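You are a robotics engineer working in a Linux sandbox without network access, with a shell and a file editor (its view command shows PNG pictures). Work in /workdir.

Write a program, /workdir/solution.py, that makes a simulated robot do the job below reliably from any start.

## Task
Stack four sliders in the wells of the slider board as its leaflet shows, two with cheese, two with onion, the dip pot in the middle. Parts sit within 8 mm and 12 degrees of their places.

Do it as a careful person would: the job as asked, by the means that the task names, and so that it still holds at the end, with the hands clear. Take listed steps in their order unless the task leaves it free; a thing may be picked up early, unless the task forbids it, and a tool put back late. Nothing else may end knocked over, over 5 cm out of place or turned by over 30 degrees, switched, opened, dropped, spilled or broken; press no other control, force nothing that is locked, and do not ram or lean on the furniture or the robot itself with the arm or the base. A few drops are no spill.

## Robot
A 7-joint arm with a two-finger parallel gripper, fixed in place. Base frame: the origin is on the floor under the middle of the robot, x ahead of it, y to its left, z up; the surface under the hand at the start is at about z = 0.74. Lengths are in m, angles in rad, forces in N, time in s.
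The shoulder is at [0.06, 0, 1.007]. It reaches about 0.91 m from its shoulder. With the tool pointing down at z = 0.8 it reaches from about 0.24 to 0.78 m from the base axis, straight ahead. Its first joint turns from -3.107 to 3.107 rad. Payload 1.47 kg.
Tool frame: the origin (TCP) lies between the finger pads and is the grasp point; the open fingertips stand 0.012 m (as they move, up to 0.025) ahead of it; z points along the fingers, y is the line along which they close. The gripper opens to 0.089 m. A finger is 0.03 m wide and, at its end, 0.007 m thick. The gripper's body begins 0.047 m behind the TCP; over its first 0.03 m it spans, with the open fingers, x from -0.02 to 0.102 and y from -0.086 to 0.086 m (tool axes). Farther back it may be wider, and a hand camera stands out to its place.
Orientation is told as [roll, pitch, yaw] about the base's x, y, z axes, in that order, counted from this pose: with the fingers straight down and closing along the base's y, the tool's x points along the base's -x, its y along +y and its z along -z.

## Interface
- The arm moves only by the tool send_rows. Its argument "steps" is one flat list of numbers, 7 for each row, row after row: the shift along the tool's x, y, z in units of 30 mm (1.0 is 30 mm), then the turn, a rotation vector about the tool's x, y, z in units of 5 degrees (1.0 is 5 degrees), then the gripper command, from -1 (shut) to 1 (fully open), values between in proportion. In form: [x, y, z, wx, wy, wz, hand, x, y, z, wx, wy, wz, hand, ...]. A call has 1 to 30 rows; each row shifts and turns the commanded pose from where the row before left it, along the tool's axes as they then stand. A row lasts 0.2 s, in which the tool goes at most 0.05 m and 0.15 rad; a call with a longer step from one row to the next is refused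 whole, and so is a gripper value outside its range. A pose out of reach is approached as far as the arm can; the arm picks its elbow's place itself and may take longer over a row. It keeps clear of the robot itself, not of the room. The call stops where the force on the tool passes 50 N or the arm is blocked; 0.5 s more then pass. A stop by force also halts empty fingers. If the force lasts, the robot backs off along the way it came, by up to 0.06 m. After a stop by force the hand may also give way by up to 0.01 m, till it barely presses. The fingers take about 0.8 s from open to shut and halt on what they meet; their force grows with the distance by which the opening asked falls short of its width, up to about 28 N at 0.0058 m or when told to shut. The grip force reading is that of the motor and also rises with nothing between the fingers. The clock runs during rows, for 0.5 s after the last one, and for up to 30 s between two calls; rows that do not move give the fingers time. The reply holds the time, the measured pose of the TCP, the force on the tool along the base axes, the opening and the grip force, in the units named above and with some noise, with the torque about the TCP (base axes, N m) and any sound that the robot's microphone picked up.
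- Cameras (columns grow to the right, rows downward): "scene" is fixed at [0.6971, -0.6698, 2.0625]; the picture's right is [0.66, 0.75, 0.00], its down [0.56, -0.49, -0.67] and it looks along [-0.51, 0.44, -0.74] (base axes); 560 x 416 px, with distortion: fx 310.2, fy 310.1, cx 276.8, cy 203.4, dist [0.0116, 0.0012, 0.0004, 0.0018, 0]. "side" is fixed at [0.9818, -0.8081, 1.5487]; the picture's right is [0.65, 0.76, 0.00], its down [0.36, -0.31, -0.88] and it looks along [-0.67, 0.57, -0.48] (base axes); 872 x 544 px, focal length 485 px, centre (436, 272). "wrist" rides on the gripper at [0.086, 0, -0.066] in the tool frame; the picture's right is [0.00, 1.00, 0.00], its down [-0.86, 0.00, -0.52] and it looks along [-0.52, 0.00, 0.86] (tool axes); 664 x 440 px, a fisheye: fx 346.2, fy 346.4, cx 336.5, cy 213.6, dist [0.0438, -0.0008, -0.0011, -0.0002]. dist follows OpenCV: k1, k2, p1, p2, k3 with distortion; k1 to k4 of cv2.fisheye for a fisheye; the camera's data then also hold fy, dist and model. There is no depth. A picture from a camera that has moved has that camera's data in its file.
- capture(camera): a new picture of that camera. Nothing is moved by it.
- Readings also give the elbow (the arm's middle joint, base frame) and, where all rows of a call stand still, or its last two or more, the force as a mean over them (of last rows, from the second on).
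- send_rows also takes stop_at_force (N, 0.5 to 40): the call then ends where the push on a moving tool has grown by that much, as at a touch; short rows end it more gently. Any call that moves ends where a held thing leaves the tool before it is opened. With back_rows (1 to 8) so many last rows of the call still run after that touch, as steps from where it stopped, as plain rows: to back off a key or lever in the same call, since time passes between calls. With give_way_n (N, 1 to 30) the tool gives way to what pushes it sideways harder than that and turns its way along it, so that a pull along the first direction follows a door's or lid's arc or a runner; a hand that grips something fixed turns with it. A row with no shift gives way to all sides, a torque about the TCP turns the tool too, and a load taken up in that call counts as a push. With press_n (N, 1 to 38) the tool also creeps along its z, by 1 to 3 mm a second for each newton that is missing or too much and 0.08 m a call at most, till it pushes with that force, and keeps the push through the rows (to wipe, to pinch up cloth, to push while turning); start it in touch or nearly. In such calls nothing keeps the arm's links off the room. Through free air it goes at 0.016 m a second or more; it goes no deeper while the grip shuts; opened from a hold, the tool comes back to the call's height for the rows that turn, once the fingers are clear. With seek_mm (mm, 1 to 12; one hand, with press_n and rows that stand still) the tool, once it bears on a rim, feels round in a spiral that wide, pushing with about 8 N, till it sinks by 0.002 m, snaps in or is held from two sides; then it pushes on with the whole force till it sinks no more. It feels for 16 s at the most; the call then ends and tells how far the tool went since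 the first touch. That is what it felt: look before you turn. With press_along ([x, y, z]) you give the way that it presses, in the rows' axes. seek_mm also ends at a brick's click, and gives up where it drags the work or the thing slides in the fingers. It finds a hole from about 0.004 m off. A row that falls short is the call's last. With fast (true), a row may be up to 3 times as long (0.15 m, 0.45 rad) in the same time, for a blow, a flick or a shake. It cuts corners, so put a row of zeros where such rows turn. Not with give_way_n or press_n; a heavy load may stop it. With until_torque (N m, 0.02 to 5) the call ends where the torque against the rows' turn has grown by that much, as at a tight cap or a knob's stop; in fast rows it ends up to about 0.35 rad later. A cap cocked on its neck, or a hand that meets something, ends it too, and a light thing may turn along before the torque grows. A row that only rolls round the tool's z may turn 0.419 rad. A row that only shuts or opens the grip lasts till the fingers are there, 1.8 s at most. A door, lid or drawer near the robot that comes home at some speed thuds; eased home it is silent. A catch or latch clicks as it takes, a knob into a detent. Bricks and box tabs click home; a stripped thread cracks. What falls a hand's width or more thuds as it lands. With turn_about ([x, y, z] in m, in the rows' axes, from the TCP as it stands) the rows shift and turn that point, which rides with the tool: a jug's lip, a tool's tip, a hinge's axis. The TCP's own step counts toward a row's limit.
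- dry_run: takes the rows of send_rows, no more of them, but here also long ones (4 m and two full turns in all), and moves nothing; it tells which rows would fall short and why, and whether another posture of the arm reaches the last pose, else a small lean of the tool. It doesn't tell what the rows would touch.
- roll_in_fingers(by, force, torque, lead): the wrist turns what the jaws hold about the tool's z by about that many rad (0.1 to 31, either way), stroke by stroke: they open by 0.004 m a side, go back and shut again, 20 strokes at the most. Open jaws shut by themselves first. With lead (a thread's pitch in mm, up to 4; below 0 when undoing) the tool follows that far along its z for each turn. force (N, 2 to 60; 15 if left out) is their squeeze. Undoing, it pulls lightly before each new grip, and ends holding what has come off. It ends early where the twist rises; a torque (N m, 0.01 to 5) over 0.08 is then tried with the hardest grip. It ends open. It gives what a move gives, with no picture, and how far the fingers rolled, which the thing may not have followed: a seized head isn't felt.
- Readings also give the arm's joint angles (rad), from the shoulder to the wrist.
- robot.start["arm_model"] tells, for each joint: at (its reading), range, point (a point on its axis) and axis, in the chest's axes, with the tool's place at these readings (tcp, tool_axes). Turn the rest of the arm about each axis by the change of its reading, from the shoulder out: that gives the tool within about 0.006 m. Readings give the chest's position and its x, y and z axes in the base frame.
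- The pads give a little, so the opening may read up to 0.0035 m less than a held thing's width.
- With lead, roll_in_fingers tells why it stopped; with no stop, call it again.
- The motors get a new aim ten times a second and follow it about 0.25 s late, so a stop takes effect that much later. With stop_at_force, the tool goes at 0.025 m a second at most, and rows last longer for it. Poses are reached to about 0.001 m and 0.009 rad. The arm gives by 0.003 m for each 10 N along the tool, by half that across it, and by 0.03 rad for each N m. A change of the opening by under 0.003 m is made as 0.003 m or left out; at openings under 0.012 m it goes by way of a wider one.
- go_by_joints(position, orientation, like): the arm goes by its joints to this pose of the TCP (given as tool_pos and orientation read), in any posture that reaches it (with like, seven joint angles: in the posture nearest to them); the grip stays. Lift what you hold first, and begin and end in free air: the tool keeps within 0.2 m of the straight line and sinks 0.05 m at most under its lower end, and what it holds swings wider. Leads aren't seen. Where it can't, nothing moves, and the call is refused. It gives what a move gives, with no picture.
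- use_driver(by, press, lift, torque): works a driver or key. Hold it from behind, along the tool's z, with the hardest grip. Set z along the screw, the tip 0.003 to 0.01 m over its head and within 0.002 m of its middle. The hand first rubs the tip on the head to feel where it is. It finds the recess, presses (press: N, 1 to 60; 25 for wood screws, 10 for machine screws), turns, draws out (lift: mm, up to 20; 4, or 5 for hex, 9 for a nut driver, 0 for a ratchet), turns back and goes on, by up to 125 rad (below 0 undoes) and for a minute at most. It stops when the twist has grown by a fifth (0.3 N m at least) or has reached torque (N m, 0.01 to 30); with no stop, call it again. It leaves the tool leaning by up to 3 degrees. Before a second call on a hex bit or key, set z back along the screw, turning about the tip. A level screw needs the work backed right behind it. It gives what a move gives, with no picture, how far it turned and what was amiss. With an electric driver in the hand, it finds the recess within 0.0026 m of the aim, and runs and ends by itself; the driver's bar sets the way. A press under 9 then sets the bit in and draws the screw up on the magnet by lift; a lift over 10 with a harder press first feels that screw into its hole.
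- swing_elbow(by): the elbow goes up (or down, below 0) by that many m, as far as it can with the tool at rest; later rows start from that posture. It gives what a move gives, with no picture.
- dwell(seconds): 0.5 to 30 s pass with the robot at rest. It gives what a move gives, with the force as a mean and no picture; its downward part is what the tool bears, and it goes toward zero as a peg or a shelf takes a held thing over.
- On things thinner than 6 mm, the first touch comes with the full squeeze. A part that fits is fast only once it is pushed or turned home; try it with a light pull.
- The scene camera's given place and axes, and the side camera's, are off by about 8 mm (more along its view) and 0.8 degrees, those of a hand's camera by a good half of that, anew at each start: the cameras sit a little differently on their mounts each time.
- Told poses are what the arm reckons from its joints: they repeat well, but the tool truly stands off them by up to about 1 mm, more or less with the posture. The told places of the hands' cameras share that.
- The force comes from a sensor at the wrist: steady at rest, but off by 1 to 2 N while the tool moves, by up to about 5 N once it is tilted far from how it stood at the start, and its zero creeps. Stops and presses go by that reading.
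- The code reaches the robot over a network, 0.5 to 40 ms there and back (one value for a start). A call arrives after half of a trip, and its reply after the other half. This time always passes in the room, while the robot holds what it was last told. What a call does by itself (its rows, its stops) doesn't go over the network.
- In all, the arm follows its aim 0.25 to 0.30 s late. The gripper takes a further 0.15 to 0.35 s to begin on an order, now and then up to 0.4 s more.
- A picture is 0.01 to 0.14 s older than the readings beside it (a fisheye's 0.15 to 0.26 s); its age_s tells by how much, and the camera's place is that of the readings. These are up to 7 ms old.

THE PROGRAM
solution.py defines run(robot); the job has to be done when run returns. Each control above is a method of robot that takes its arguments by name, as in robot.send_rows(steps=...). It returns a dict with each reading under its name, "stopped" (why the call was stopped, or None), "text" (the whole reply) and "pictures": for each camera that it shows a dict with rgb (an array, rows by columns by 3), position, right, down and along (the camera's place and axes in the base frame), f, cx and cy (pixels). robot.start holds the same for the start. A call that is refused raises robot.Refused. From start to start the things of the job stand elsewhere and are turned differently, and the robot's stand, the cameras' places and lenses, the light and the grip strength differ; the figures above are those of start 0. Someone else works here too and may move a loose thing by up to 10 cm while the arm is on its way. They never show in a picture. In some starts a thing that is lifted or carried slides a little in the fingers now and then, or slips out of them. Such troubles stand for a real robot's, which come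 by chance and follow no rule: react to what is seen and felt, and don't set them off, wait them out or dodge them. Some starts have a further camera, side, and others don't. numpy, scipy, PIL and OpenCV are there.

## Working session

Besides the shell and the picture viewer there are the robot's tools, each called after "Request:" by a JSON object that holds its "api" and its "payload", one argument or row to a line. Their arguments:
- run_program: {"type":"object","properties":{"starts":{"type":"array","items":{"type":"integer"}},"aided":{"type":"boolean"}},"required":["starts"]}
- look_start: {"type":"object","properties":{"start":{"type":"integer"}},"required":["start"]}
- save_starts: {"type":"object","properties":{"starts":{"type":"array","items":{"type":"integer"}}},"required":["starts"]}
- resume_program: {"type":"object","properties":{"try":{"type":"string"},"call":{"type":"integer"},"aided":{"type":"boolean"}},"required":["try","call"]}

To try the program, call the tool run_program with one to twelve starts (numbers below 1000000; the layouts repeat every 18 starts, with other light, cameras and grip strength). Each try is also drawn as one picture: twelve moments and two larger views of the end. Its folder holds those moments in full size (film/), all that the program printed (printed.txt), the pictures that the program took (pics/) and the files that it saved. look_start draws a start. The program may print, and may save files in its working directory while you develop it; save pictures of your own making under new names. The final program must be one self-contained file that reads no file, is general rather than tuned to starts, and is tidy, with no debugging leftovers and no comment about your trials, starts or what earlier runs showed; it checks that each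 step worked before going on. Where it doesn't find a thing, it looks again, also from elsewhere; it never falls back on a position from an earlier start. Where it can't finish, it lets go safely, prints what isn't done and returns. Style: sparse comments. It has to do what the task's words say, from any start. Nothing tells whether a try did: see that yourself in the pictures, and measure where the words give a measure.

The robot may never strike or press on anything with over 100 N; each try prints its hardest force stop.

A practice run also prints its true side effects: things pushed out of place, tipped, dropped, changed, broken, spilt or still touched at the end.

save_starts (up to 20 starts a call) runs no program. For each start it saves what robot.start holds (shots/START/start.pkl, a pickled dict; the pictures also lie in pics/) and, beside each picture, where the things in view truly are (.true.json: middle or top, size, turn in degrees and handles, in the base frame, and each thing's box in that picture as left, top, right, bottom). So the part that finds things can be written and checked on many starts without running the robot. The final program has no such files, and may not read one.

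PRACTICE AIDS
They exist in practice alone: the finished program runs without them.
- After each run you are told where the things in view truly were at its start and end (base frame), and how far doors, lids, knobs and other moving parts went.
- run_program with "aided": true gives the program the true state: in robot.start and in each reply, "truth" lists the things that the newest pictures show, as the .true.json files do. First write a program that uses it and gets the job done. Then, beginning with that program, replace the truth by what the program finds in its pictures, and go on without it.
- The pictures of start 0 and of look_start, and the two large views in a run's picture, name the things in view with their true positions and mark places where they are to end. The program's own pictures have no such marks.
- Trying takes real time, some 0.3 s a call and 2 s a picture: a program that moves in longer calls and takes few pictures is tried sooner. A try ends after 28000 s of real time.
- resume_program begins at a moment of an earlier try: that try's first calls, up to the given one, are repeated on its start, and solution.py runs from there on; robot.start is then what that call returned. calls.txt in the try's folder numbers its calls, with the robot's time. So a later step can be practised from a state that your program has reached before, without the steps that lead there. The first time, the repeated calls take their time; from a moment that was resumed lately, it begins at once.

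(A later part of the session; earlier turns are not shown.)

View /workdir/v/a.png

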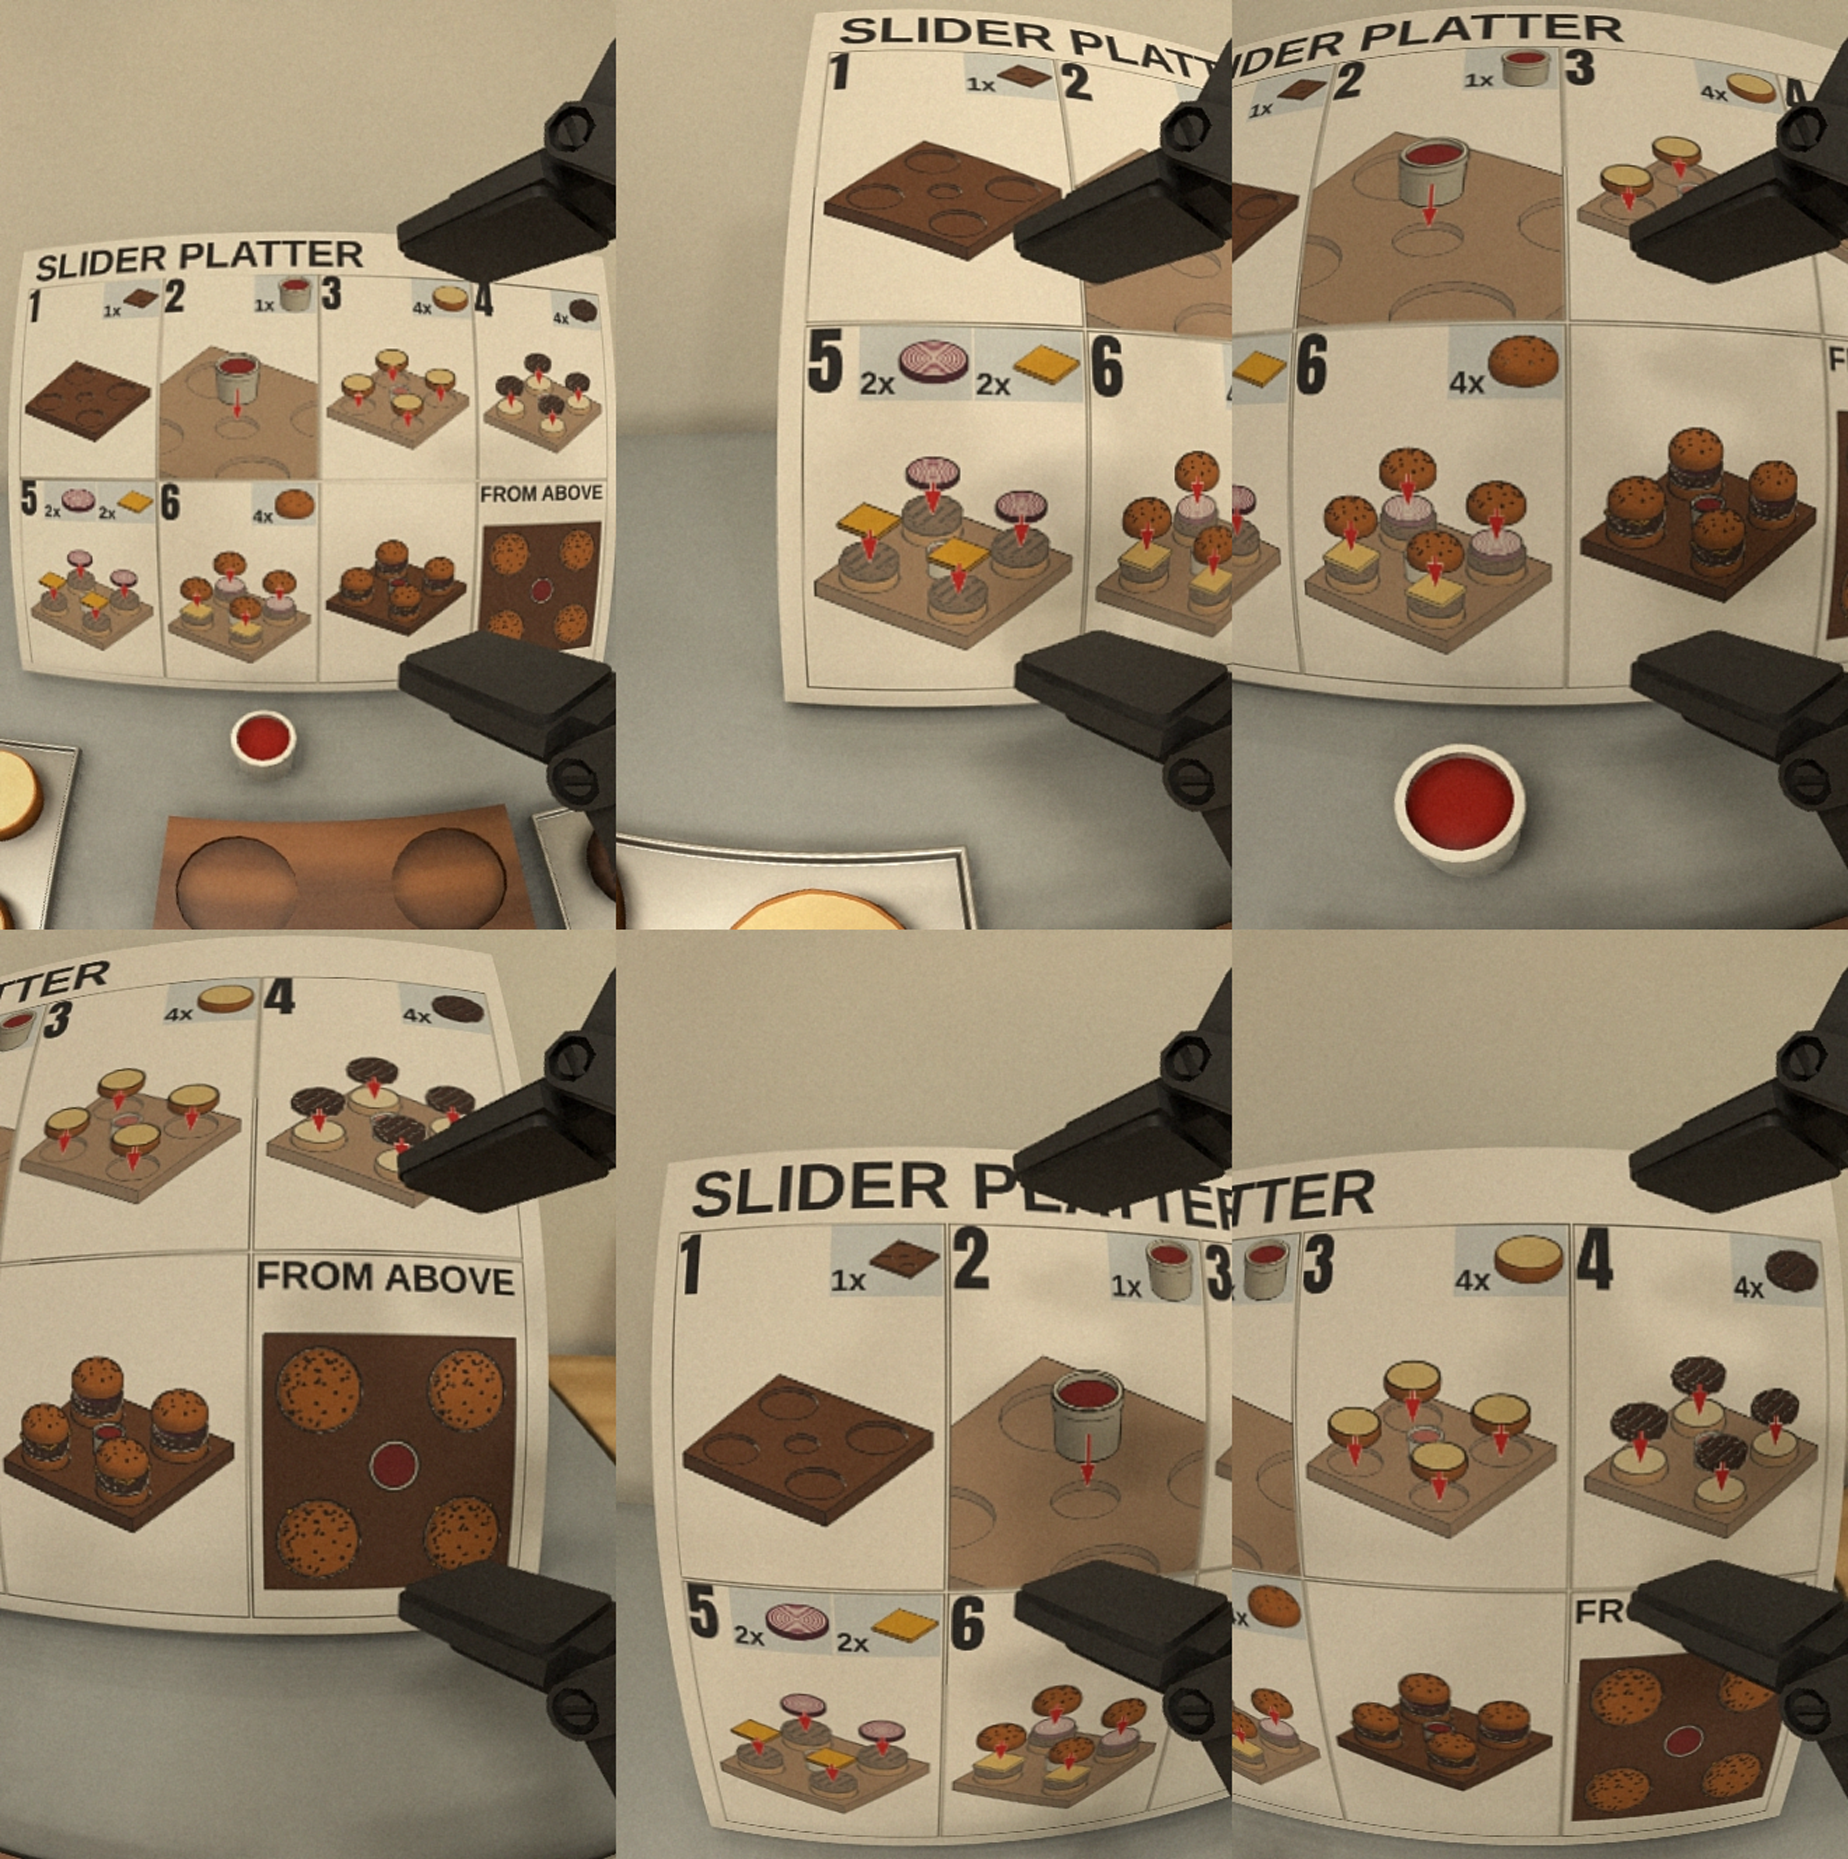

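View /workdir/runs/003_start0/film.png

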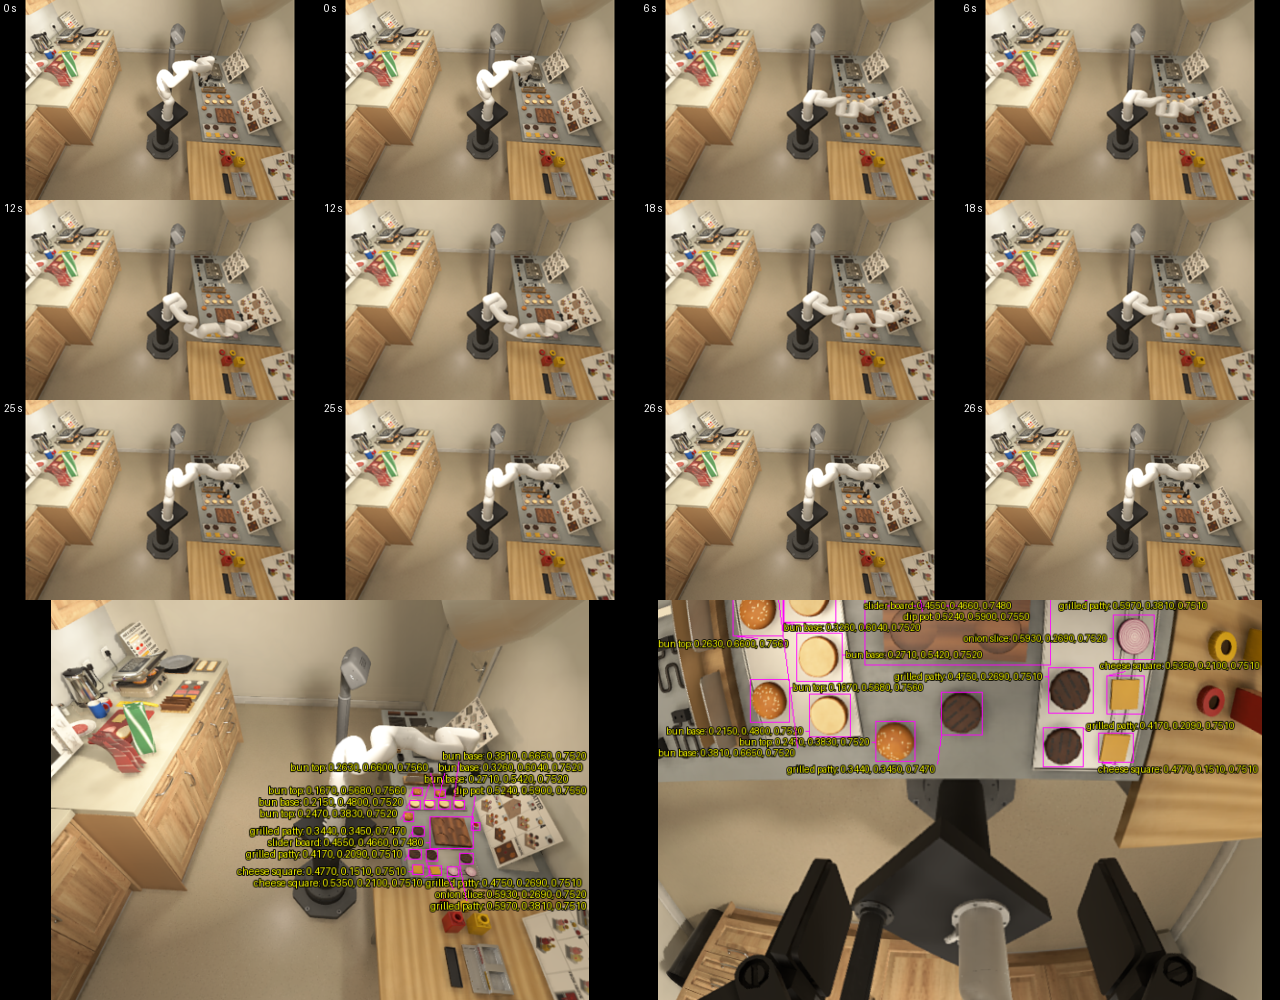

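```bash
cd /workdir; cat > base.py <<'E'
import numpy as np, pickle
from scipy.spatial.transform import Rotation as Rot
R0=np.diag([-1.,1,-1])
def rpy(R): return Rot.from_matrix(R@R0.T).as_euler('xyz').tolist()
def Rz(a): return Rot.from_euler('z',a,degrees=True).as_matrix()
def tool(yaw,tilt=0): return Rz(yaw)@R0@Rot.from_euler('y',tilt,degrees=True).as_matrix()
class Arm:
    def __init__(s,robot): s.r=robot; s.hand=1.0; s.take(robot.start)
    def take(s,r):
        s.last=r; s.p=np.array(r['tool_pos']); s.R=Rot.from_euler('xyz',r['orientation']).as_matrix()@R0; return r
    def say(s,tag=''):
        r=s.last; print(tag,'t',r['time'],r['tool_pos'],r['orientation'],'F',r['contact_force'],'w',r['grip_width'],'gf',r['gripper_force'],r['stopped'])
    def move(s,p,R=None,step=0.04,rest=0,**kw):
        p=np.array(p,float); R=s.R if R is None else R
        rv=Rot.from_matrix(s.R.T@R).as_rotvec(); d=p-s.p
        n=int(max(1,np.ceil(np.linalg.norm(d)/step),np.ceil(np.linalg.norm(rv)/0.14)))
        rows=[]; C=s.R
        for i in range(n):
            rows.append([*(C.T@d/n/0.03),*(np.degrees(rv)/n/5),s.hand]); C=C@Rot.from_rotvec(rv/n).as_matrix()
        rows+=[[0]*6+[s.hand]]*rest
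        for i in range(0,len(rows),30):
            r=s.take(s.r.send_rows(steps=[float(x) for row in rows[i:i+30] for x in row],**kw))
        return r
    def grip(s,w,n=1):
        s.hand=float(np.clip(2*w/0.0887-1,-1,1))
        return s.take(s.r.send_rows(steps=([0]*6+[s.hand])*n))
E
cat base.py > solution.py; cat >> solution.py <<'E'
def run(robot):
    a=Arm(robot); log=[]
    R=tool(-135)
    a.move([0.29,0.27,0.85],R); print(a.last['text'], list(a.last), list(a.last.get('pictures',{}))); a.say()
    for w in (0.0887,0.07,0.056,0.044,0.036,0.02):
        a.grip(w); a.say('grip %.4f'%w)
        a.take(robot.dwell(seconds=0.5)); a.say('  dwell')
        a.move([0.29,0.29,0.775],R); a.say('  at')
        a.move([0.29,0.29,0.745],R,step=0.002,stop_at_force=3); a.say('  touch')
        a.take(robot.dwell(seconds=0.5)); a.say('  dwell')
        a.move([0.29,0.29,0.79],R)
    a.grip(0.07)
    a.move([0.29,0.29,0.84],R)
    P=np.array([0.215,0.48,0])
    a.move(P+[0,0,0.84],R); a.say('above')
    a.move(P+[0,0,0.769],R,step=0.02); a.say('down')
    for w in (0.058,0.057,0.0565,0.056,0.0555,0.055,0.0545,0.054):
        a.grip(w); a.say('grip %.4f'%w)
        a.take(robot.dwell(seconds=0.5)); a.say('  dwell')
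        a.grip(0.066); a.say('  open')
    a.move(P+[0,0,0.84],R)
E
```

```text
(no output)
```

Request:
{"api": "run_program", "payload": {
  "starts": [0],
  "aided": true
}}

```text
start 0: the program ran to its end; ended at 81 s after 66 calls; force stops 0; side effects: none; picture: runs/004_start0/film.png
truly, at the start (base frame, m): slider board middle [0.455, 0.466, 0.748], turned -46.0 degrees; dip pot middle [0.524, 0.59, 0.755], turned -137.0 degrees; bun base middle [0.215, 0.48, 0.752], turned 138.0 degrees; grilled patty middle [0.417, 0.209, 0.751], turned 136.0 degrees; cheese square middle [0.477, 0.151, 0.751], turned -44.0 degrees; bun top middle [0.167, 0.568, 0.756], turned -107.0 degrees; bun base middle [0.271, 0.542, 0.752], turned -152.0 degrees; grilled patty middle [0.475, 0.269, 0.751], turned 171.0 degrees; cheese square middle [0.535, 0.21, 0.751], turned -38.0 degrees; bun top middle [0.247, 0.383, 0.752], turned 52.0 degrees; bun base middle [0.326, 0.604, 0.752], turned -82.0 degrees; grilled patty middle [0.344, 0.345, 0.747], turned -94.0 degrees; onion slice middle [0.593, 0.269, 0.752], turned -32.0 degrees; bun top middle [0.263, 0.66, 0.756], turned -122.0 degrees; bun base middle [0.381, 0.665, 0.752], turned -12.0 degrees; grilled patty middle [0.597, 0.381, 0.751], turned -51.0 degrees
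truly, at the end (base frame, m): slider board middle [0.455, 0.466, 0.748], turned -46.0 degrees; dip pot middle [0.524, 0.59, 0.755], turned -137.0 degrees; bun base middle [0.215, 0.48, 0.752], turned 138.0 degrees; grilled patty middle [0.417, 0.209, 0.751], turned 136.0 degrees; cheese square middle [0.477, 0.151, 0.751], turned -44.0 degrees; bun top middle [0.167, 0.568, 0.756], turned -107.0 degrees; bun base middle [0.271, 0.542, 0.752], turned -152.0 degrees; grilled patty middle [0.475, 0.269, 0.751], turned 171.0 degrees; cheese square middle [0.535, 0.21, 0.751], turned -38.0 degrees; bun top middle [0.247, 0.383, 0.752], turned 52.0 degrees; bun base middle [0.326, 0.604, 0.752], turned -82.0 degrees; grilled patty middle [0.344, 0.345, 0.747], turned -94.0 degrees; onion slice middle [0.593, 0.269, 0.752], turned -32.0 degrees; bun top middle [0.263, 0.66, 0.756], turned -122.0 degrees; bun base middle [0.381, 0.665, 0.752], turned -12.0 degrees; grilled patty middle [0.597, 0.381, 0.751], turned -51.0 degrees
None
down t 53.0 [0.2152, 0.4801, 0.7682] [-0.005, 0.0, -2.355] F [-0.1, 0.0, 0.3] w 0.0707 gf 0.0 None
grip 0.0580 t 54.1 [0.2152, 0.4801, 0.7681] [-0.005, 0.0, -2.355] F [0.0, 0.0, 0.0] w 0.0577 gf 0.1 None
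  dwell t 55.1 [0.2152, 0.4801, 0.7681] [-0.005, 0.0, -2.355] F [0.2, -0.2, 0.3] w 0.0577 gf 0.0 None
  open t 56.3 [0.2154, 0.4799, 0.7681] [0.0, 0.0, -2.355] F [0.1, 0.0, 0.2] w 0.0657 gf 0.1 None
grip 0.0570 t 57.5 [0.2154, 0.4799, 0.7681] [0.0, 0.0, -2.356] F [0.0, 0.0, -0.1] w 0.0577 gf 0.0 None
  dwell t 58.5 [0.2154, 0.4799, 0.7681] [0.0, 0.0, -2.356] F [0.0, 0.3, 0.1] w 0.0577 gf 0.0 None
  open t 59.6 [0.2154, 0.4799, 0.7681] [0.0, 0.0, -2.355] F [0.0, 0.3, 0.3] w 0.0667 gf 0.1 None
grip 0.0565 t 60.8 [0.2154, 0.4799, 0.7681] [0.0, 0.0, -2.356] F [0.1, 0.1, 0.0] w 0.0567 gf 0.2 None
  dwell t 61.8 [0.2154, 0.4799, 0.7681] [0.0, 0.0, -2.356] F [0.0, 0.2, 0.1] w 0.0567 gf 0.1 None
  open t 63.0 [0.2154, 0.4799, 0.7681] [0.0, 0.0, -2.356] F [0.1, 0.2, -0.1] w 0.0667 gf 0.0 None
grip 0.0560 t 64.2 [0.2154, 0.4799, 0.7681] [0.0, 0.0, -2.356] F [0.2, 0.1, 0.0] w 0.0555 gf 0.5 None
  dwell t 65.2 [0.2154, 0.4799, 0.7681] [0.0, 0.0, -2.356] F [-0.2, 0.3, -0.1] w 0.0555 gf 0.3 None
  open t 66.4 [0.2154, 0.4799, 0.7681] [0.0, 0.0, -2.356] F [0.0, 0.2, -0.2] w 0.0657 gf 0.1 None
grip 0.0555 t 67.3 [0.2154, 0.4799, 0.7681] [0.0, 0.0, -2.356] F [0.1, 0.0, 0.1] w 0.0555 gf 0.1 None
  dwell t 68.3 [0.2154, 0.4799, 0.7681] [0.0, 0.0, -2.356] F [0.2, 0.1, -0.2] w 0.0555 gf 0.4 None
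  open t 69.5 [0.2154, 0.4799, 0.7681] [0.0, 0.0, -2.355] F [-0.1, 0.4, 0.3] w 0.0657 gf 0.0 None
grip 0.0550 t 70.7 [0.2154, 0.4799, 0.7682] [0.0, 0.0, -2.356] F [0.0, 0.0, 0.2] w 0.0555 gf 1.4 None
  dwell t 71.7 [0.2154, 0.4799, 0.7682] [0.0, 0.0, -2.356] F [-0.2, 0.0, 0.3] w 0.0555 gf 1.0 None
  open t 72.8 [0.2154, 0.4799, 0.7682] [0.0, 0.0, -2.355] F [0.0, 0.3, -0.2] w 0.066 gf 0.0 None
grip 0.0545 t 74.2 [0.2154, 0.4799, 0.7683] [0.0, 0.0, -2.356] F [-0.1, 0.2, 0.1] w 0.0555 gf 1.8 None
  dwell t 75.2 [0.2154, 0.4799, 0.7683] [0.0, 0.0, -2.356] F [-0.1, 0.2, 0.1] w 0.0555 gf 1.5 None
  open t 76.4 [0.2154, 0.4799, 0.7683] [0.0, 0.0, -2.355] F [0.0, 0.4, -0.2] w 0.066 gf 0.0 None
grip 0.0540 t 77.8 [0.2154, 0.4799, 0.7683] [0.0, 0.0, -2.355] F [0.0, 0.0, -0.1] w 0.0552 gf 2.9 None
  dwell t 78.8 [0.2154, 0.4799, 0.7683] [0.0, 0.0, -2.356] F [-0.2, 0.3, 0.0] w 0.0552 gf 2.4 None
  open t 79.7 [0.2154, 0.4799, 0.7683] [0.0, 0.0, -2.356] F [0.0, 0.2, -0.3] w 0.0657 gf 0.1 None
```

```bash
cd /workdir; cat $(ls -d runs/* | tail -1)/printed.txt; ls $(ls -d runs/* | tail -1)/pics
```

```text
time: 4.0
tool_pos: [0.2901, 0.2694, 0.85]
orientation: [-0.005, 0.002, -2.358]
contact_force: [0.1, 0.1, 0.1]
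ft_torque: [-0.02, 0.01, -0.01]
grip_width: 0.0887
gripper_force: 0.0
joint angles: [0.785, -0.195, 0.079, 2.621, 0.031, 0.712, 0.052]
elbow: [0.053, -0.001, 1.3051]
joints allow a turn about the tool's z of: [3.142, -3.142]
chest position: [0.0001, 0.0, 1.0072]
chest axes: [[1.0, 0.0, 0.0], [0.0, 1.0, 0.0], [0.0, 0.0, 1.0]] ['stopped', 'text', 'time', 'tool_pos', 'orientation', 'contact_force', 'ft_torque', 'grip_width', 'gripper_force', 'joint angles', 'elbow', "joints allow a turn about the tool's z of", 'chest position', 'chest axes', 'truth', 'pictures'] []
 t 4.0 [0.2901, 0.2694, 0.85] [-0.005, 0.002, -2.358] F [0.1, 0.1, 0.1] w 0.0887 gf 0.0 None
grip 0.0887 t 4.8 [0.2898, 0.2695, 0.8502] [-0.005, 0.002, -2.354] F [-0.1, -0.1, -0.2] w 0.0887 gf 0.1 None
  dwell t 5.8 [0.2898, 0.2695, 0.8502] [-0.005, 0.002, -2.354] F [-0.1, 0.1, -0.3] w 0.0887 gf 0.1 None
  at t 6.7 [0.2902, 0.2898, 0.7748] [0.003, -0.005, -2.355] F [-0.4, 0.2, -0.2] w 0.0887 gf 0.2 None
  touch t 10.0 [0.2902, 0.2904, 0.7523] [0.003, -0.002, -2.355] F [0.2, 0.0, 0.8] w 0.0887 gf 0.0 stopped in row 13: the force on the tool changed by as much as was asked; the commanded pose now lies on the row's line, as far along as the tool got
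  dwell t 11.0 [0.2902, 0.2904, 0.7523] [0.003, -0.002, -2.355] F [0.5, -0.1, 0.5] w 0.0887 gf 0.0 None
grip 0.0700 t 13.1 [0.2898, 0.2898, 0.7899] [0.004, 0.005, -2.359] F [-0.1, 0.2, 0.1] w 0.0701 gf 0.1 None
  dwell t 14.1 [0.2898, 0.2898, 0.7898] [0.004, 0.005, -2.359] F [-0.1, 0.4, 0.2] w 0.0701 gf 0.1 None
  at t 14.9 [0.2905, 0.2897, 0.775] [-0.005, 0.002, -2.358] F [-0.1, 0.2, -0.2] w 0.0701 gf 0.0 None
  touch t 17.6 [0.2903, 0.29, 0.7589] [-0.005, 0.002, -2.358] F [0.6, 0.0, 0.4] w 0.0701 gf 0.0 stopped in row 11: the force on the tool changed by as much as was asked; the commanded pose now lies on the row's line, as far along as the tool got
  dwell t 18.6 [0.2902, 0.2899, 0.7589] [-0.005, 0.002, -2.358] F [0.1, 0.1, 0.2] w 0.0701 gf 0.3 None
grip 0.0560 t 20.8 [0.29, 0.29, 0.7897] [0.004, -0.007, -2.355] F [-0.3, 0.3, 0.0] w 0.0561 gf 0.0 None
  dwell t 21.8 [0.29, 0.29, 0.7898] [0.003, -0.005, -2.354] F [-0.2, 0.2, -0.3] w 0.0561 gf 0.1 None
  at t 22.5 [0.2902, 0.2905, 0.7753] [0.004, 0.002, -2.355] F [0.2, 0.0, 0.0] w 0.0561 gf 0.0 None
  touch t 24.9 [0.2904, 0.2906, 0.7616] [0.002, 0.002, -2.355] F [-0.3, 0.0, 0.7] w 0.0561 gf 0.0 stopped in row 9: the force on the tool changed by as much as was asked; the commanded pose now lies on the row's line, as far along as the tool got
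  dwell t 25.9 [0.2903, 0.2906, 0.7616] [0.004, 0.002, -2.355] F [0.1, -0.2, 0.5] w 0.0561 gf 0.1 None
grip 0.0440 t 27.8 [0.29, 0.2898, 0.7899] [-0.005, -0.007, -2.353] F [-0.2, 0.2, 0.0] w 0.044 gf 0.0 None
  dwell t 28.9 [0.2899, 0.2898, 0.7899] [-0.005, -0.007, -2.353] F [-0.1, 0.2, 0.0] w 0.044 gf 0.1 None
  at t 29.6 [0.2902, 0.2902, 0.7753] [-0.005, 0.002, -2.363] F [0.0, -0.1, 0.1] w 0.044 gf 0.0 None
  touch t 31.8 [0.2899, 0.2903, 0.7634] [0.002, 0.002, -2.363] F [-0.1, -0.1, 0.6] w 0.044 gf 0.0 stopped in row 8: the force on the tool changed by as much as was asked; the commanded pose now lies on the row's line, as far along as the tool got
  dwell t 32.8 [0.2899, 0.2903, 0.7634] [0.003, 0.004, -2.363] F [-0.1, -0.2, 0.3] w 0.044 gf 0.1 None
grip 0.0360 t 34.7 [0.2903, 0.289, 0.7898] [0.004, -0.003, -2.353] F [-0.1, 0.2, 0.1] w 0.036 gf 0.0 None
  dwell t 35.7 [0.2903, 0.289, 0.7898] [0.004, -0.003, -2.353] F [-0.1, 0.2, -0.3] w 0.036 gf 0.1 None
  at t 36.5 [0.2902, 0.2905, 0.7754] [-0.005, 0.003, -2.353] F [0.2, 0.2, -0.1] w 0.036 gf 0.1 None
  touch t 38.6 [0.2904, 0.2911, 0.7647] [-0.005, 0.003, -2.353] F [-0.1, 0.2, 0.6] w 0.036 gf 0.1 stopped in row 8: the force on the tool changed by as much as was asked; the commanded pose now lies on the row's line, as far along as the tool got
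  dwell t 39.6 [0.2903, 0.291, 0.7647] [-0.005, 0.003, -2.353] F [-0.2, 0.2, 0.3] w 0.036 gf 0.1 None
grip 0.0200 t 41.8 [0.2892, 0.2898, 0.7898] [0.004, -0.004, -2.361] F [-0.3, 0.1, -0.2] w 0.0201 gf 0.0 None
  dwell t 42.8 [0.2892, 0.2897, 0.7898] [0.004, -0.004, -2.361] F [-0.4, 0.0, -0.2] w 0.0201 gf 0.2 None
  at t 43.6 [0.2905, 0.2895, 0.7748] [0.003, 0.0, -2.353] F [-0.1, 0.2, -0.5] w 0.0201 gf 0.0 None
  touch t 45.5 [0.2899, 0.2904, 0.765] [0.003, 0.002, -2.353] F [0.0, -0.1, 0.9] w 0.0201 gf 0.1 stopped in row 7: the force on the tool changed by as much as was asked; the commanded pose now lies on the row's line, as far along as the tool got
  dwell t 46.5 [0.2899, 0.2904, 0.765] [0.003, 0.002, -2.353] F [0.2, 0.1, 0.4] w 0.0201 gf 0.1 None
above t 51.6 [0.2143, 0.4805, 0.8403] [-0.003, -0.005, -2.353] F [-0.1, 0.0, 0.2] w 0.0707 gf 0.1 None
down t 53.0 [0.2152, 0.4801, 0.7682] [-0.005, 0.0, -2.355] F [-0.1, 0.0, 0.3] w 0.0707 gf 0.0 None
grip 0.0580 t 54.1 [0.2152, 0.4801, 0.7681] [-0.005, 0.0, -2.355] F [0.0, 0.0, 0.0] w 0.0577 gf 0.1 None
  dwell t 55.1 [0.2152, 0.4801, 0.7681] [-0.005, 0.0, -2.355] F [0.2, -0.2, 0.3] w 0.0577 gf 0.0 None
  open t 56.3 [0.2154, 0.4799, 0.7681] [0.0, 0.0, -2.355] F [0.1, 0.0, 0.2] w 0.0657 gf 0.1 None
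grip 0.0570 t 57.5 [0.2154, 0.4799, 0.7681] [0.0, 0.0, -2.356] F [0.0, 0.0, -0.1] w 0.0577 gf 0.0 None
  dwell t 58.5 [0.2154, 0.4799, 0.7681] [0.0, 0.0, -2.356] F [0.0, 0.3, 0.1] w 0.0577 gf 0.0 None
  open t 59.6 [0.2154, 0.4799, 0.7681] [0.0, 0.0, -2.355] F [0.0, 0.3, 0.3] w 0.0667 gf 0.1 None
grip 0.0565 t 60.8 [0.2154, 0.4799, 0.7681] [0.0, 0.0, -2.356] F [0.1, 0.1, 0.0] w 0.0567 gf 0.2 None
  dwell t 61.8 [0.2154, 0.4799, 0.7681] [0.0, 0.0, -2.356] F [0.0, 0.2, 0.1] w 0.0567 gf 0.1 None
  open t 63.0 [0.2154, 0.4799, 0.7681] [0.0, 0.0, -2.356] F [0.1, 0.2, -0.1] w 0.0667 gf 0.0 None
grip 0.0560 t 64.2 [0.2154, 0.4799, 0.7681] [0.0, 0.0, -2.356] F [0.2, 0.1, 0.0] w 0.0555 gf 0.5 None
  dwell t 65.2 [0.2154, 0.4799, 0.7681] [0.0, 0.0, -2.356] F [-0.2, 0.3, -0.1] w 0.0555 gf 0.3 None
  open t 66.4 [0.2154, 0.4799, 0.7681] [0.0, 0.0, -2.356] F [0.0, 0.2, -0.2] w 0.0657 gf 0.1 None
grip 0.0555 t 67.3 [0.2154, 0.4799, 0.7681] [0.0, 0.0, -2.356] F [0.1, 0.0, 0.1] w 0.0555 gf 0.1 None
  dwell t 68.3 [0.2154, 0.4799, 0.7681] [0.0, 0.0, -2.356] F [0.2, 0.1, -0.2] w 0.0555 gf 0.4 None
  open t 69.5 [0.2154, 0.4799, 0.7681] [0.0, 0.0, -2.355] F [-0.1, 0.4, 0.3] w 0.0657 gf 0.0 None
grip 0.0550 t 70.7 [0.2154, 0.4799, 0.7682] [0.0, 0.0, -2.356] F [0.0, 0.0, 0.2] w 0.0555 gf 1.4 None
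  dwell t 71.7 [0.2154, 0.4799, 0.7682] [0.0, 0.0, -2.356] F [-0.2, 0.0, 0.3] w 0.0555 gf 1.0 None
  open t 72.8 [0.2154, 0.4799, 0.7682] [0.0, 0.0, -2.355] F [0.0, 0.3, -0.2] w 0.066 gf 0.0 None
grip 0.0545 t 74.2 [0.2154, 0.4799, 0.7683] [0.0, 0.0, -2.356] F [-0.1, 0.2, 0.1] w 0.0555 gf 1.8 None
  dwell t 75.2 [0.2154, 0.4799, 0.7683] [0.0, 0.0, -2.356] F [-0.1, 0.2, 0.1] w 0.0555 gf 1.5 None
  open t 76.4 [0.2154, 0.4799, 0.7683] [0.0, 0.0, -2.355] F [0.0, 0.4, -0.2] w 0.066 gf 0.0 None
grip 0.0540 t 77.8 [0.2154, 0.4799, 0.7683] [0.0, 0.0, -2.355] F [0.0, 0.0, -0.1] w 0.0552 gf 2.9 None
  dwell t 78.8 [0.2154, 0.4799, 0.7683] [0.0, 0.0, -2.356] F [-0.2, 0.3, 0.0] w 0.0552 gf 2.4 None
  open t 79.7 [0.2154, 0.4799, 0.7683] [0.0, 0.0, -2.356] F [0.0, 0.2, -0.3] w 0.0657 gf 0.1 None
000_scene.json
000_scene.png
000_side.json
000_side.png
000_wrist.json
000_wrist.png
```

```bash
cd /workdir; cat > base.py <<'E'
import numpy as np, pickle
from scipy.spatial.transform import Rotation as Rot
R0=np.diag([-1.,1,-1])
def rpy(R): return Rot.from_matrix(R@R0.T).as_euler('xyz').tolist()
def Rz(a): return Rot.from_euler('z',a,degrees=True).as_matrix()
def tool(yaw,tilt=0): return Rz(yaw)@R0@Rot.from_euler('y',tilt,degrees=True).as_matrix()
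def tip(w):
    y=0.035465-(0.0887-w)/2
    return 0.0123+np.sqrt(0.055**2-y*y)-0.042039
class Arm:
    def __init__(s,robot): s.r=robot; s.hand=1.0; s.take(robot.start); s.cp,s.cR=s.p,s.R; s.log=[]
    def take(s,r):
        s.last=r; s.p=np.array(r['tool_pos']); s.R=Rot.from_euler('xyz',r['orientation']).as_matrix()@R0; return r
    def say(s,tag=''):
        r=s.last; print(tag,'t',r['time'],r['tool_pos'],r['orientation'],'F',r['contact_force'],'w',r['grip_width'],'gf',r['gripper_force'],r['stopped'] or '')
    def move(s,p,R=None,step=0.04,rest=0,**kw):
        p=np.array(p,float); R=s.cR if R is None else R
        rv=Rot.from_matrix(s.cR.T@R).as_rotvec(); d=p-s.cp
        n=int(max(1,np.ceil(np.linalg.norm(d)/step),np.ceil(np.linalg.norm(rv)/0.14)))
        rows=[]; C=s.cR
        for i in range(n):
            rows.append([*(C.T@d/n/0.03),*(np.degrees(rv)/n/5),s.hand]); C=C@Rot.from_rotvec(rv/n).as_matrix()
        rows+=[[0]*6+[s.hand]]*rest
        for i in range(0,len(rows),30):
            r=s.take(s.r.send_rows(steps=[float(x) for row in rows[i:i+30] for x in row],**kw))
        if r['stopped']: s.cp=s.cp+d*((s.p-s.cp)@d)/(d@d); print(r['text'].split('\n')[0], r['stopped'])
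        else: s.cp=p
        s.cR=R
        return r
    def grip(s,w,n=1):
        s.hand=float(np.clip(2*w/0.0887-1,-1,1))
        return s.take(s.r.send_rows(steps=([0]*6+[s.hand])*n))
    def pic(s,tag=''):
        c=s.r.capture(camera='wrist'); s.log.append(dict(tag=tag,pic=c['pictures']['wrist'],truth=c.get('truth'),p=s.p,R=s.R,w=s.last['grip_width'])); return c
    def save(s): pickle.dump(s.log,open('log.pkl','wb'))
E
cat base.py > solution.py; cat >> solution.py <<'E'
def run(robot):
    a=Arm(robot)
    T=robot.start['truth']
    print(type(T), T[:1] if isinstance(T,list) else T.keys())
    for name,ws,dz in (('bun base',(2,3,4,5,6),0.003),('bun top',(1,2,3,4),0.002),('grilled patty',(0,1,2,3,4,5),0.002),('cheese square',(0,1,2,3,4),-0.002),('onion slice',(0,1,2,3,4),-0.002),('dip pot',(0,1,2,3,4),0.01)):
        t=min([t for t in T if t['name']==name],key=lambda t:np.hypot(*t['centre'][:2]))
        D=t['size'][0]; P=np.array(t['centre'][:2]+[0])
        yaw=-135 if name!='cheese square' else t['yaw']-90
        R=tool(yaw)
        a.hand=2*(D+0.014)/0.0887-1
        a.move([*a.p[:2],0.85]); a.move(P+[0,0,0.85],R,rest=2); a.pic(name+' above')
        z=t['foot_top_z'][0]+dz+tip(D)
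        a.move(P+[0,0,z],R,step=0.02); a.say(name+' down')
        for w in ws:
            a.grip(D+0.008)
            a.grip(D-w/1000); a.say('  short %.1f'%w)
            a.take(robot.dwell(seconds=0.5)); a.say('     dwell')
        a.move(P+[0,0,z+0.04],R,step=0.02,rest=2); a.say('  lifted'); c=a.pic(name+' held')
        print([u for u in c['truth'] if u['name']==name and np.hypot(*(np.array(u['centre'][:2])-P[:2]))<0.02])
        a.move(P+[0,0,z],R,step=0.02); a.grip(D+0.014)
    a.move([*a.p[:2],0.85]); a.save()
E
```

```text
(no output)
```

Request:
{"api": "run_program", "payload": {
  "starts": [11],
  "aided": true
}}

```text
start 11: the program ran to its end; ended at 161 s after 139 calls; force stops 0; side effects: none; picture: runs/005_start11/film.png
truly, at the start (base frame, m): slider board middle [0.366, 0.451, 0.748], turned -48.0 degrees; dip pot middle [0.237, 0.222, 0.755], turned -180.0 degrees; bun base middle [0.093, 0.438, 0.752], turned 135.0 degrees; grilled patty middle [0.343, 0.192, 0.751], turned 137.0 degrees; cheese square middle [0.404, 0.134, 0.751], turned -43.0 degrees; bun top middle [0.034, 0.498, 0.756], turned 135.0 degrees; bun base middle [0.163, 0.325, 0.748], turned 115.0 degrees; grilled patty middle [0.399, 0.252, 0.751], turned 172.0 degrees; cheese square middle [0.461, 0.195, 0.751], turned -37.0 degrees; bun top middle [0.095, 0.568, 0.756], turned 71.0 degrees; bun base middle [0.173, 0.518, 0.752], turned 31.0 degrees; grilled patty middle [0.279, 0.335, 0.747], turned 149.0 degrees; onion slice middle [0.517, 0.255, 0.752], turned -31.0 degrees; bun top middle [0.166, 0.634, 0.756], turned -66.0 degrees; bun base middle [0.27, 0.613, 0.752], turned -15.0 degrees; grilled patty middle [0.513, 0.373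, 0.751], turned -118.0 degrees
truly, at the end (base frame, m): slider board middle [0.366, 0.451, 0.748], turned -48.0 degrees; dip pot middle [0.237, 0.222, 0.755], turned -180.0 degrees; bun base middle [0.093, 0.438, 0.752], turned 135.0 degrees; grilled patty middle [0.343, 0.192, 0.751], turned 137.0 degrees; cheese square middle [0.404, 0.134, 0.751], turned -43.0 degrees; bun top middle [0.034, 0.498, 0.756], turned 135.0 degrees; bun base middle [0.163, 0.325, 0.748], turned 115.0 degrees; grilled patty middle [0.399, 0.252, 0.751], turned 172.0 degrees; cheese square middle [0.461, 0.195, 0.751], turned -37.0 degrees; bun top middle [0.095, 0.568, 0.756], turned 71.0 degrees; bun base middle [0.173, 0.518, 0.752], turned 31.0 degrees; grilled patty middle [0.279, 0.335, 0.747], turned 149.0 degrees; onion slice middle [0.517, 0.255, 0.752], turned -34.0 degrees; bun top middle [0.166, 0.634, 0.756], turned -66.0 degrees; bun base middle [0.27, 0.613, 0.752], turned -15.0 degrees; grilled patty middle [0.513, 0.373, 0.751], turned -118.0 degrees
002, -0.004, -2.356] F [0.2, 0.1, 0.2] w 0.0496 gf 0.0 
  short 1.0 t 118.8 [0.5175, 0.2563, 0.7726] [-0.002, -0.004, -2.356] F [0.1, 0.0, 0.2] w 0.0491 gf 1.2 
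     dwell t 119.8 [0.5175, 0.2563, 0.7726] [-0.002, -0.004, -2.356] F [0.1, 0.0, 0.3] w 0.0491 gf 0.8 
  short 2.0 t 122.0 [0.5175, 0.2562, 0.7727] [-0.002, -0.004, -2.356] F [0.2, 0.0, 0.3] w 0.0487 gf 1.3 
     dwell t 123.0 [0.5175, 0.2563, 0.7727] [-0.002, -0.004, -2.356] F [0.0, 0.0, 0.6] w 0.0487 gf 1.3 
  short 3.0 t 125.8 [0.5174, 0.2564, 0.7729] [0.007, -0.003, -2.356] F [0.2, 0.0, -0.1] w 0.0483 gf 2.3 
     dwell t 126.8 [0.5174, 0.2564, 0.7729] [0.007, -0.003, -2.356] F [0.2, 0.2, 0.0] w 0.0481 gf 3.0 
  short 4.0 t 129.4 [0.5174, 0.2564, 0.773] [0.007, -0.003, -2.356] F [0.1, 0.0, 0.3] w 0.0477 gf 3.7 
     dwell t 130.4 [0.5174, 0.2564, 0.773] [0.007, -0.003, -2.356] F [0.2, 0.0, 0.5] w 0.0477 gf 4.1 
  lifted t 132.0 [0.5176, 0.2559, 0.8122] [0.007, -0.003, -2.356] F [0.1, 0.1, -0.3] w 0.0477 gf 3.0 
[{'name': 'onion slice', 'centre': [0.517, 0.255, 0.792], 'size': [0.05, 0.05, 0.007], 'yaw': -34.0, 'tilt': 0, 'foot_top_z': [0.788, 0.795]}]
dip pot down t 139.7 [0.2373, 0.2223, 0.7767] [0.002, -0.001, -2.357] F [0.1, 0.0, -0.2] w 0.0504 gf 0.0 
  short 0.0 t 141.9 [0.2374, 0.2223, 0.7768] [0.0, -0.001, -2.357] F [0.0, 0.1, 0.1] w 0.0363 gf 0.1 
     dwell t 142.9 [0.2374, 0.2223, 0.7768] [0.0, -0.001, -2.357] F [0.1, 0.2, 0.2] w 0.0363 gf 0.0 
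  short 1.0 t 145.2 [0.2374, 0.2223, 0.7768] [0.0, -0.001, -2.357] F [0.2, 0.1, 0.0] w 0.0353 gf 0.1 
     dwell t 146.3 [0.2374, 0.2223, 0.7768] [0.0, -0.001, -2.357] F [0.0, 0.1, 0.1] w 0.0353 gf 0.0 
  short 2.0 t 148.4 [0.2374, 0.2223, 0.7768] [0.002, -0.001, -2.357] F [0.2, 0.0, 0.1] w 0.0344 gf 0.4 
     dwell t 149.4 [0.2374, 0.2223, 0.7768] [0.002, -0.001, -2.357] F [0.0, 0.0, 0.0] w 0.0344 gf 0.3 
  short 3.0 t 151.8 [0.2374, 0.2223, 0.7768] [0.0, -0.001, -2.357] F [0.1, 0.1, 0.0] w 0.0344 gf 2.6 
     dwell t 152.8 [0.2374, 0.2223, 0.7768] [0.0, -0.001, -2.357] F [0.2, 0.1, 0.1] w 0.0344 gf 2.4 
  short 4.0 t 155.2 [0.2374, 0.2223, 0.7768] [0.0, -0.001, -2.357] F [0.2, 0.0, 0.3] w 0.0344 gf 5.5 
     dwell t 156.2 [0.2374, 0.2223, 0.7768] [0.0, -0.001, -2.357] F [0.3, 0.0, 0.1] w 0.0344 gf 5.2 
  lifted t 157.8 [0.2379, 0.2226, 0.8163] [0.002, -0.001, -2.357] F [0.2, 0.3, -0.5] w 0.0344 gf 5.1 
[{'name': 'dip pot', 'centre': [0.237, 0.222, 0.794], 'size': [0.036, 0.036, 0.03], 'yaw': -180.0, 'tilt': 0, 'foot_top_z': [0.779, 0.809]}]
```

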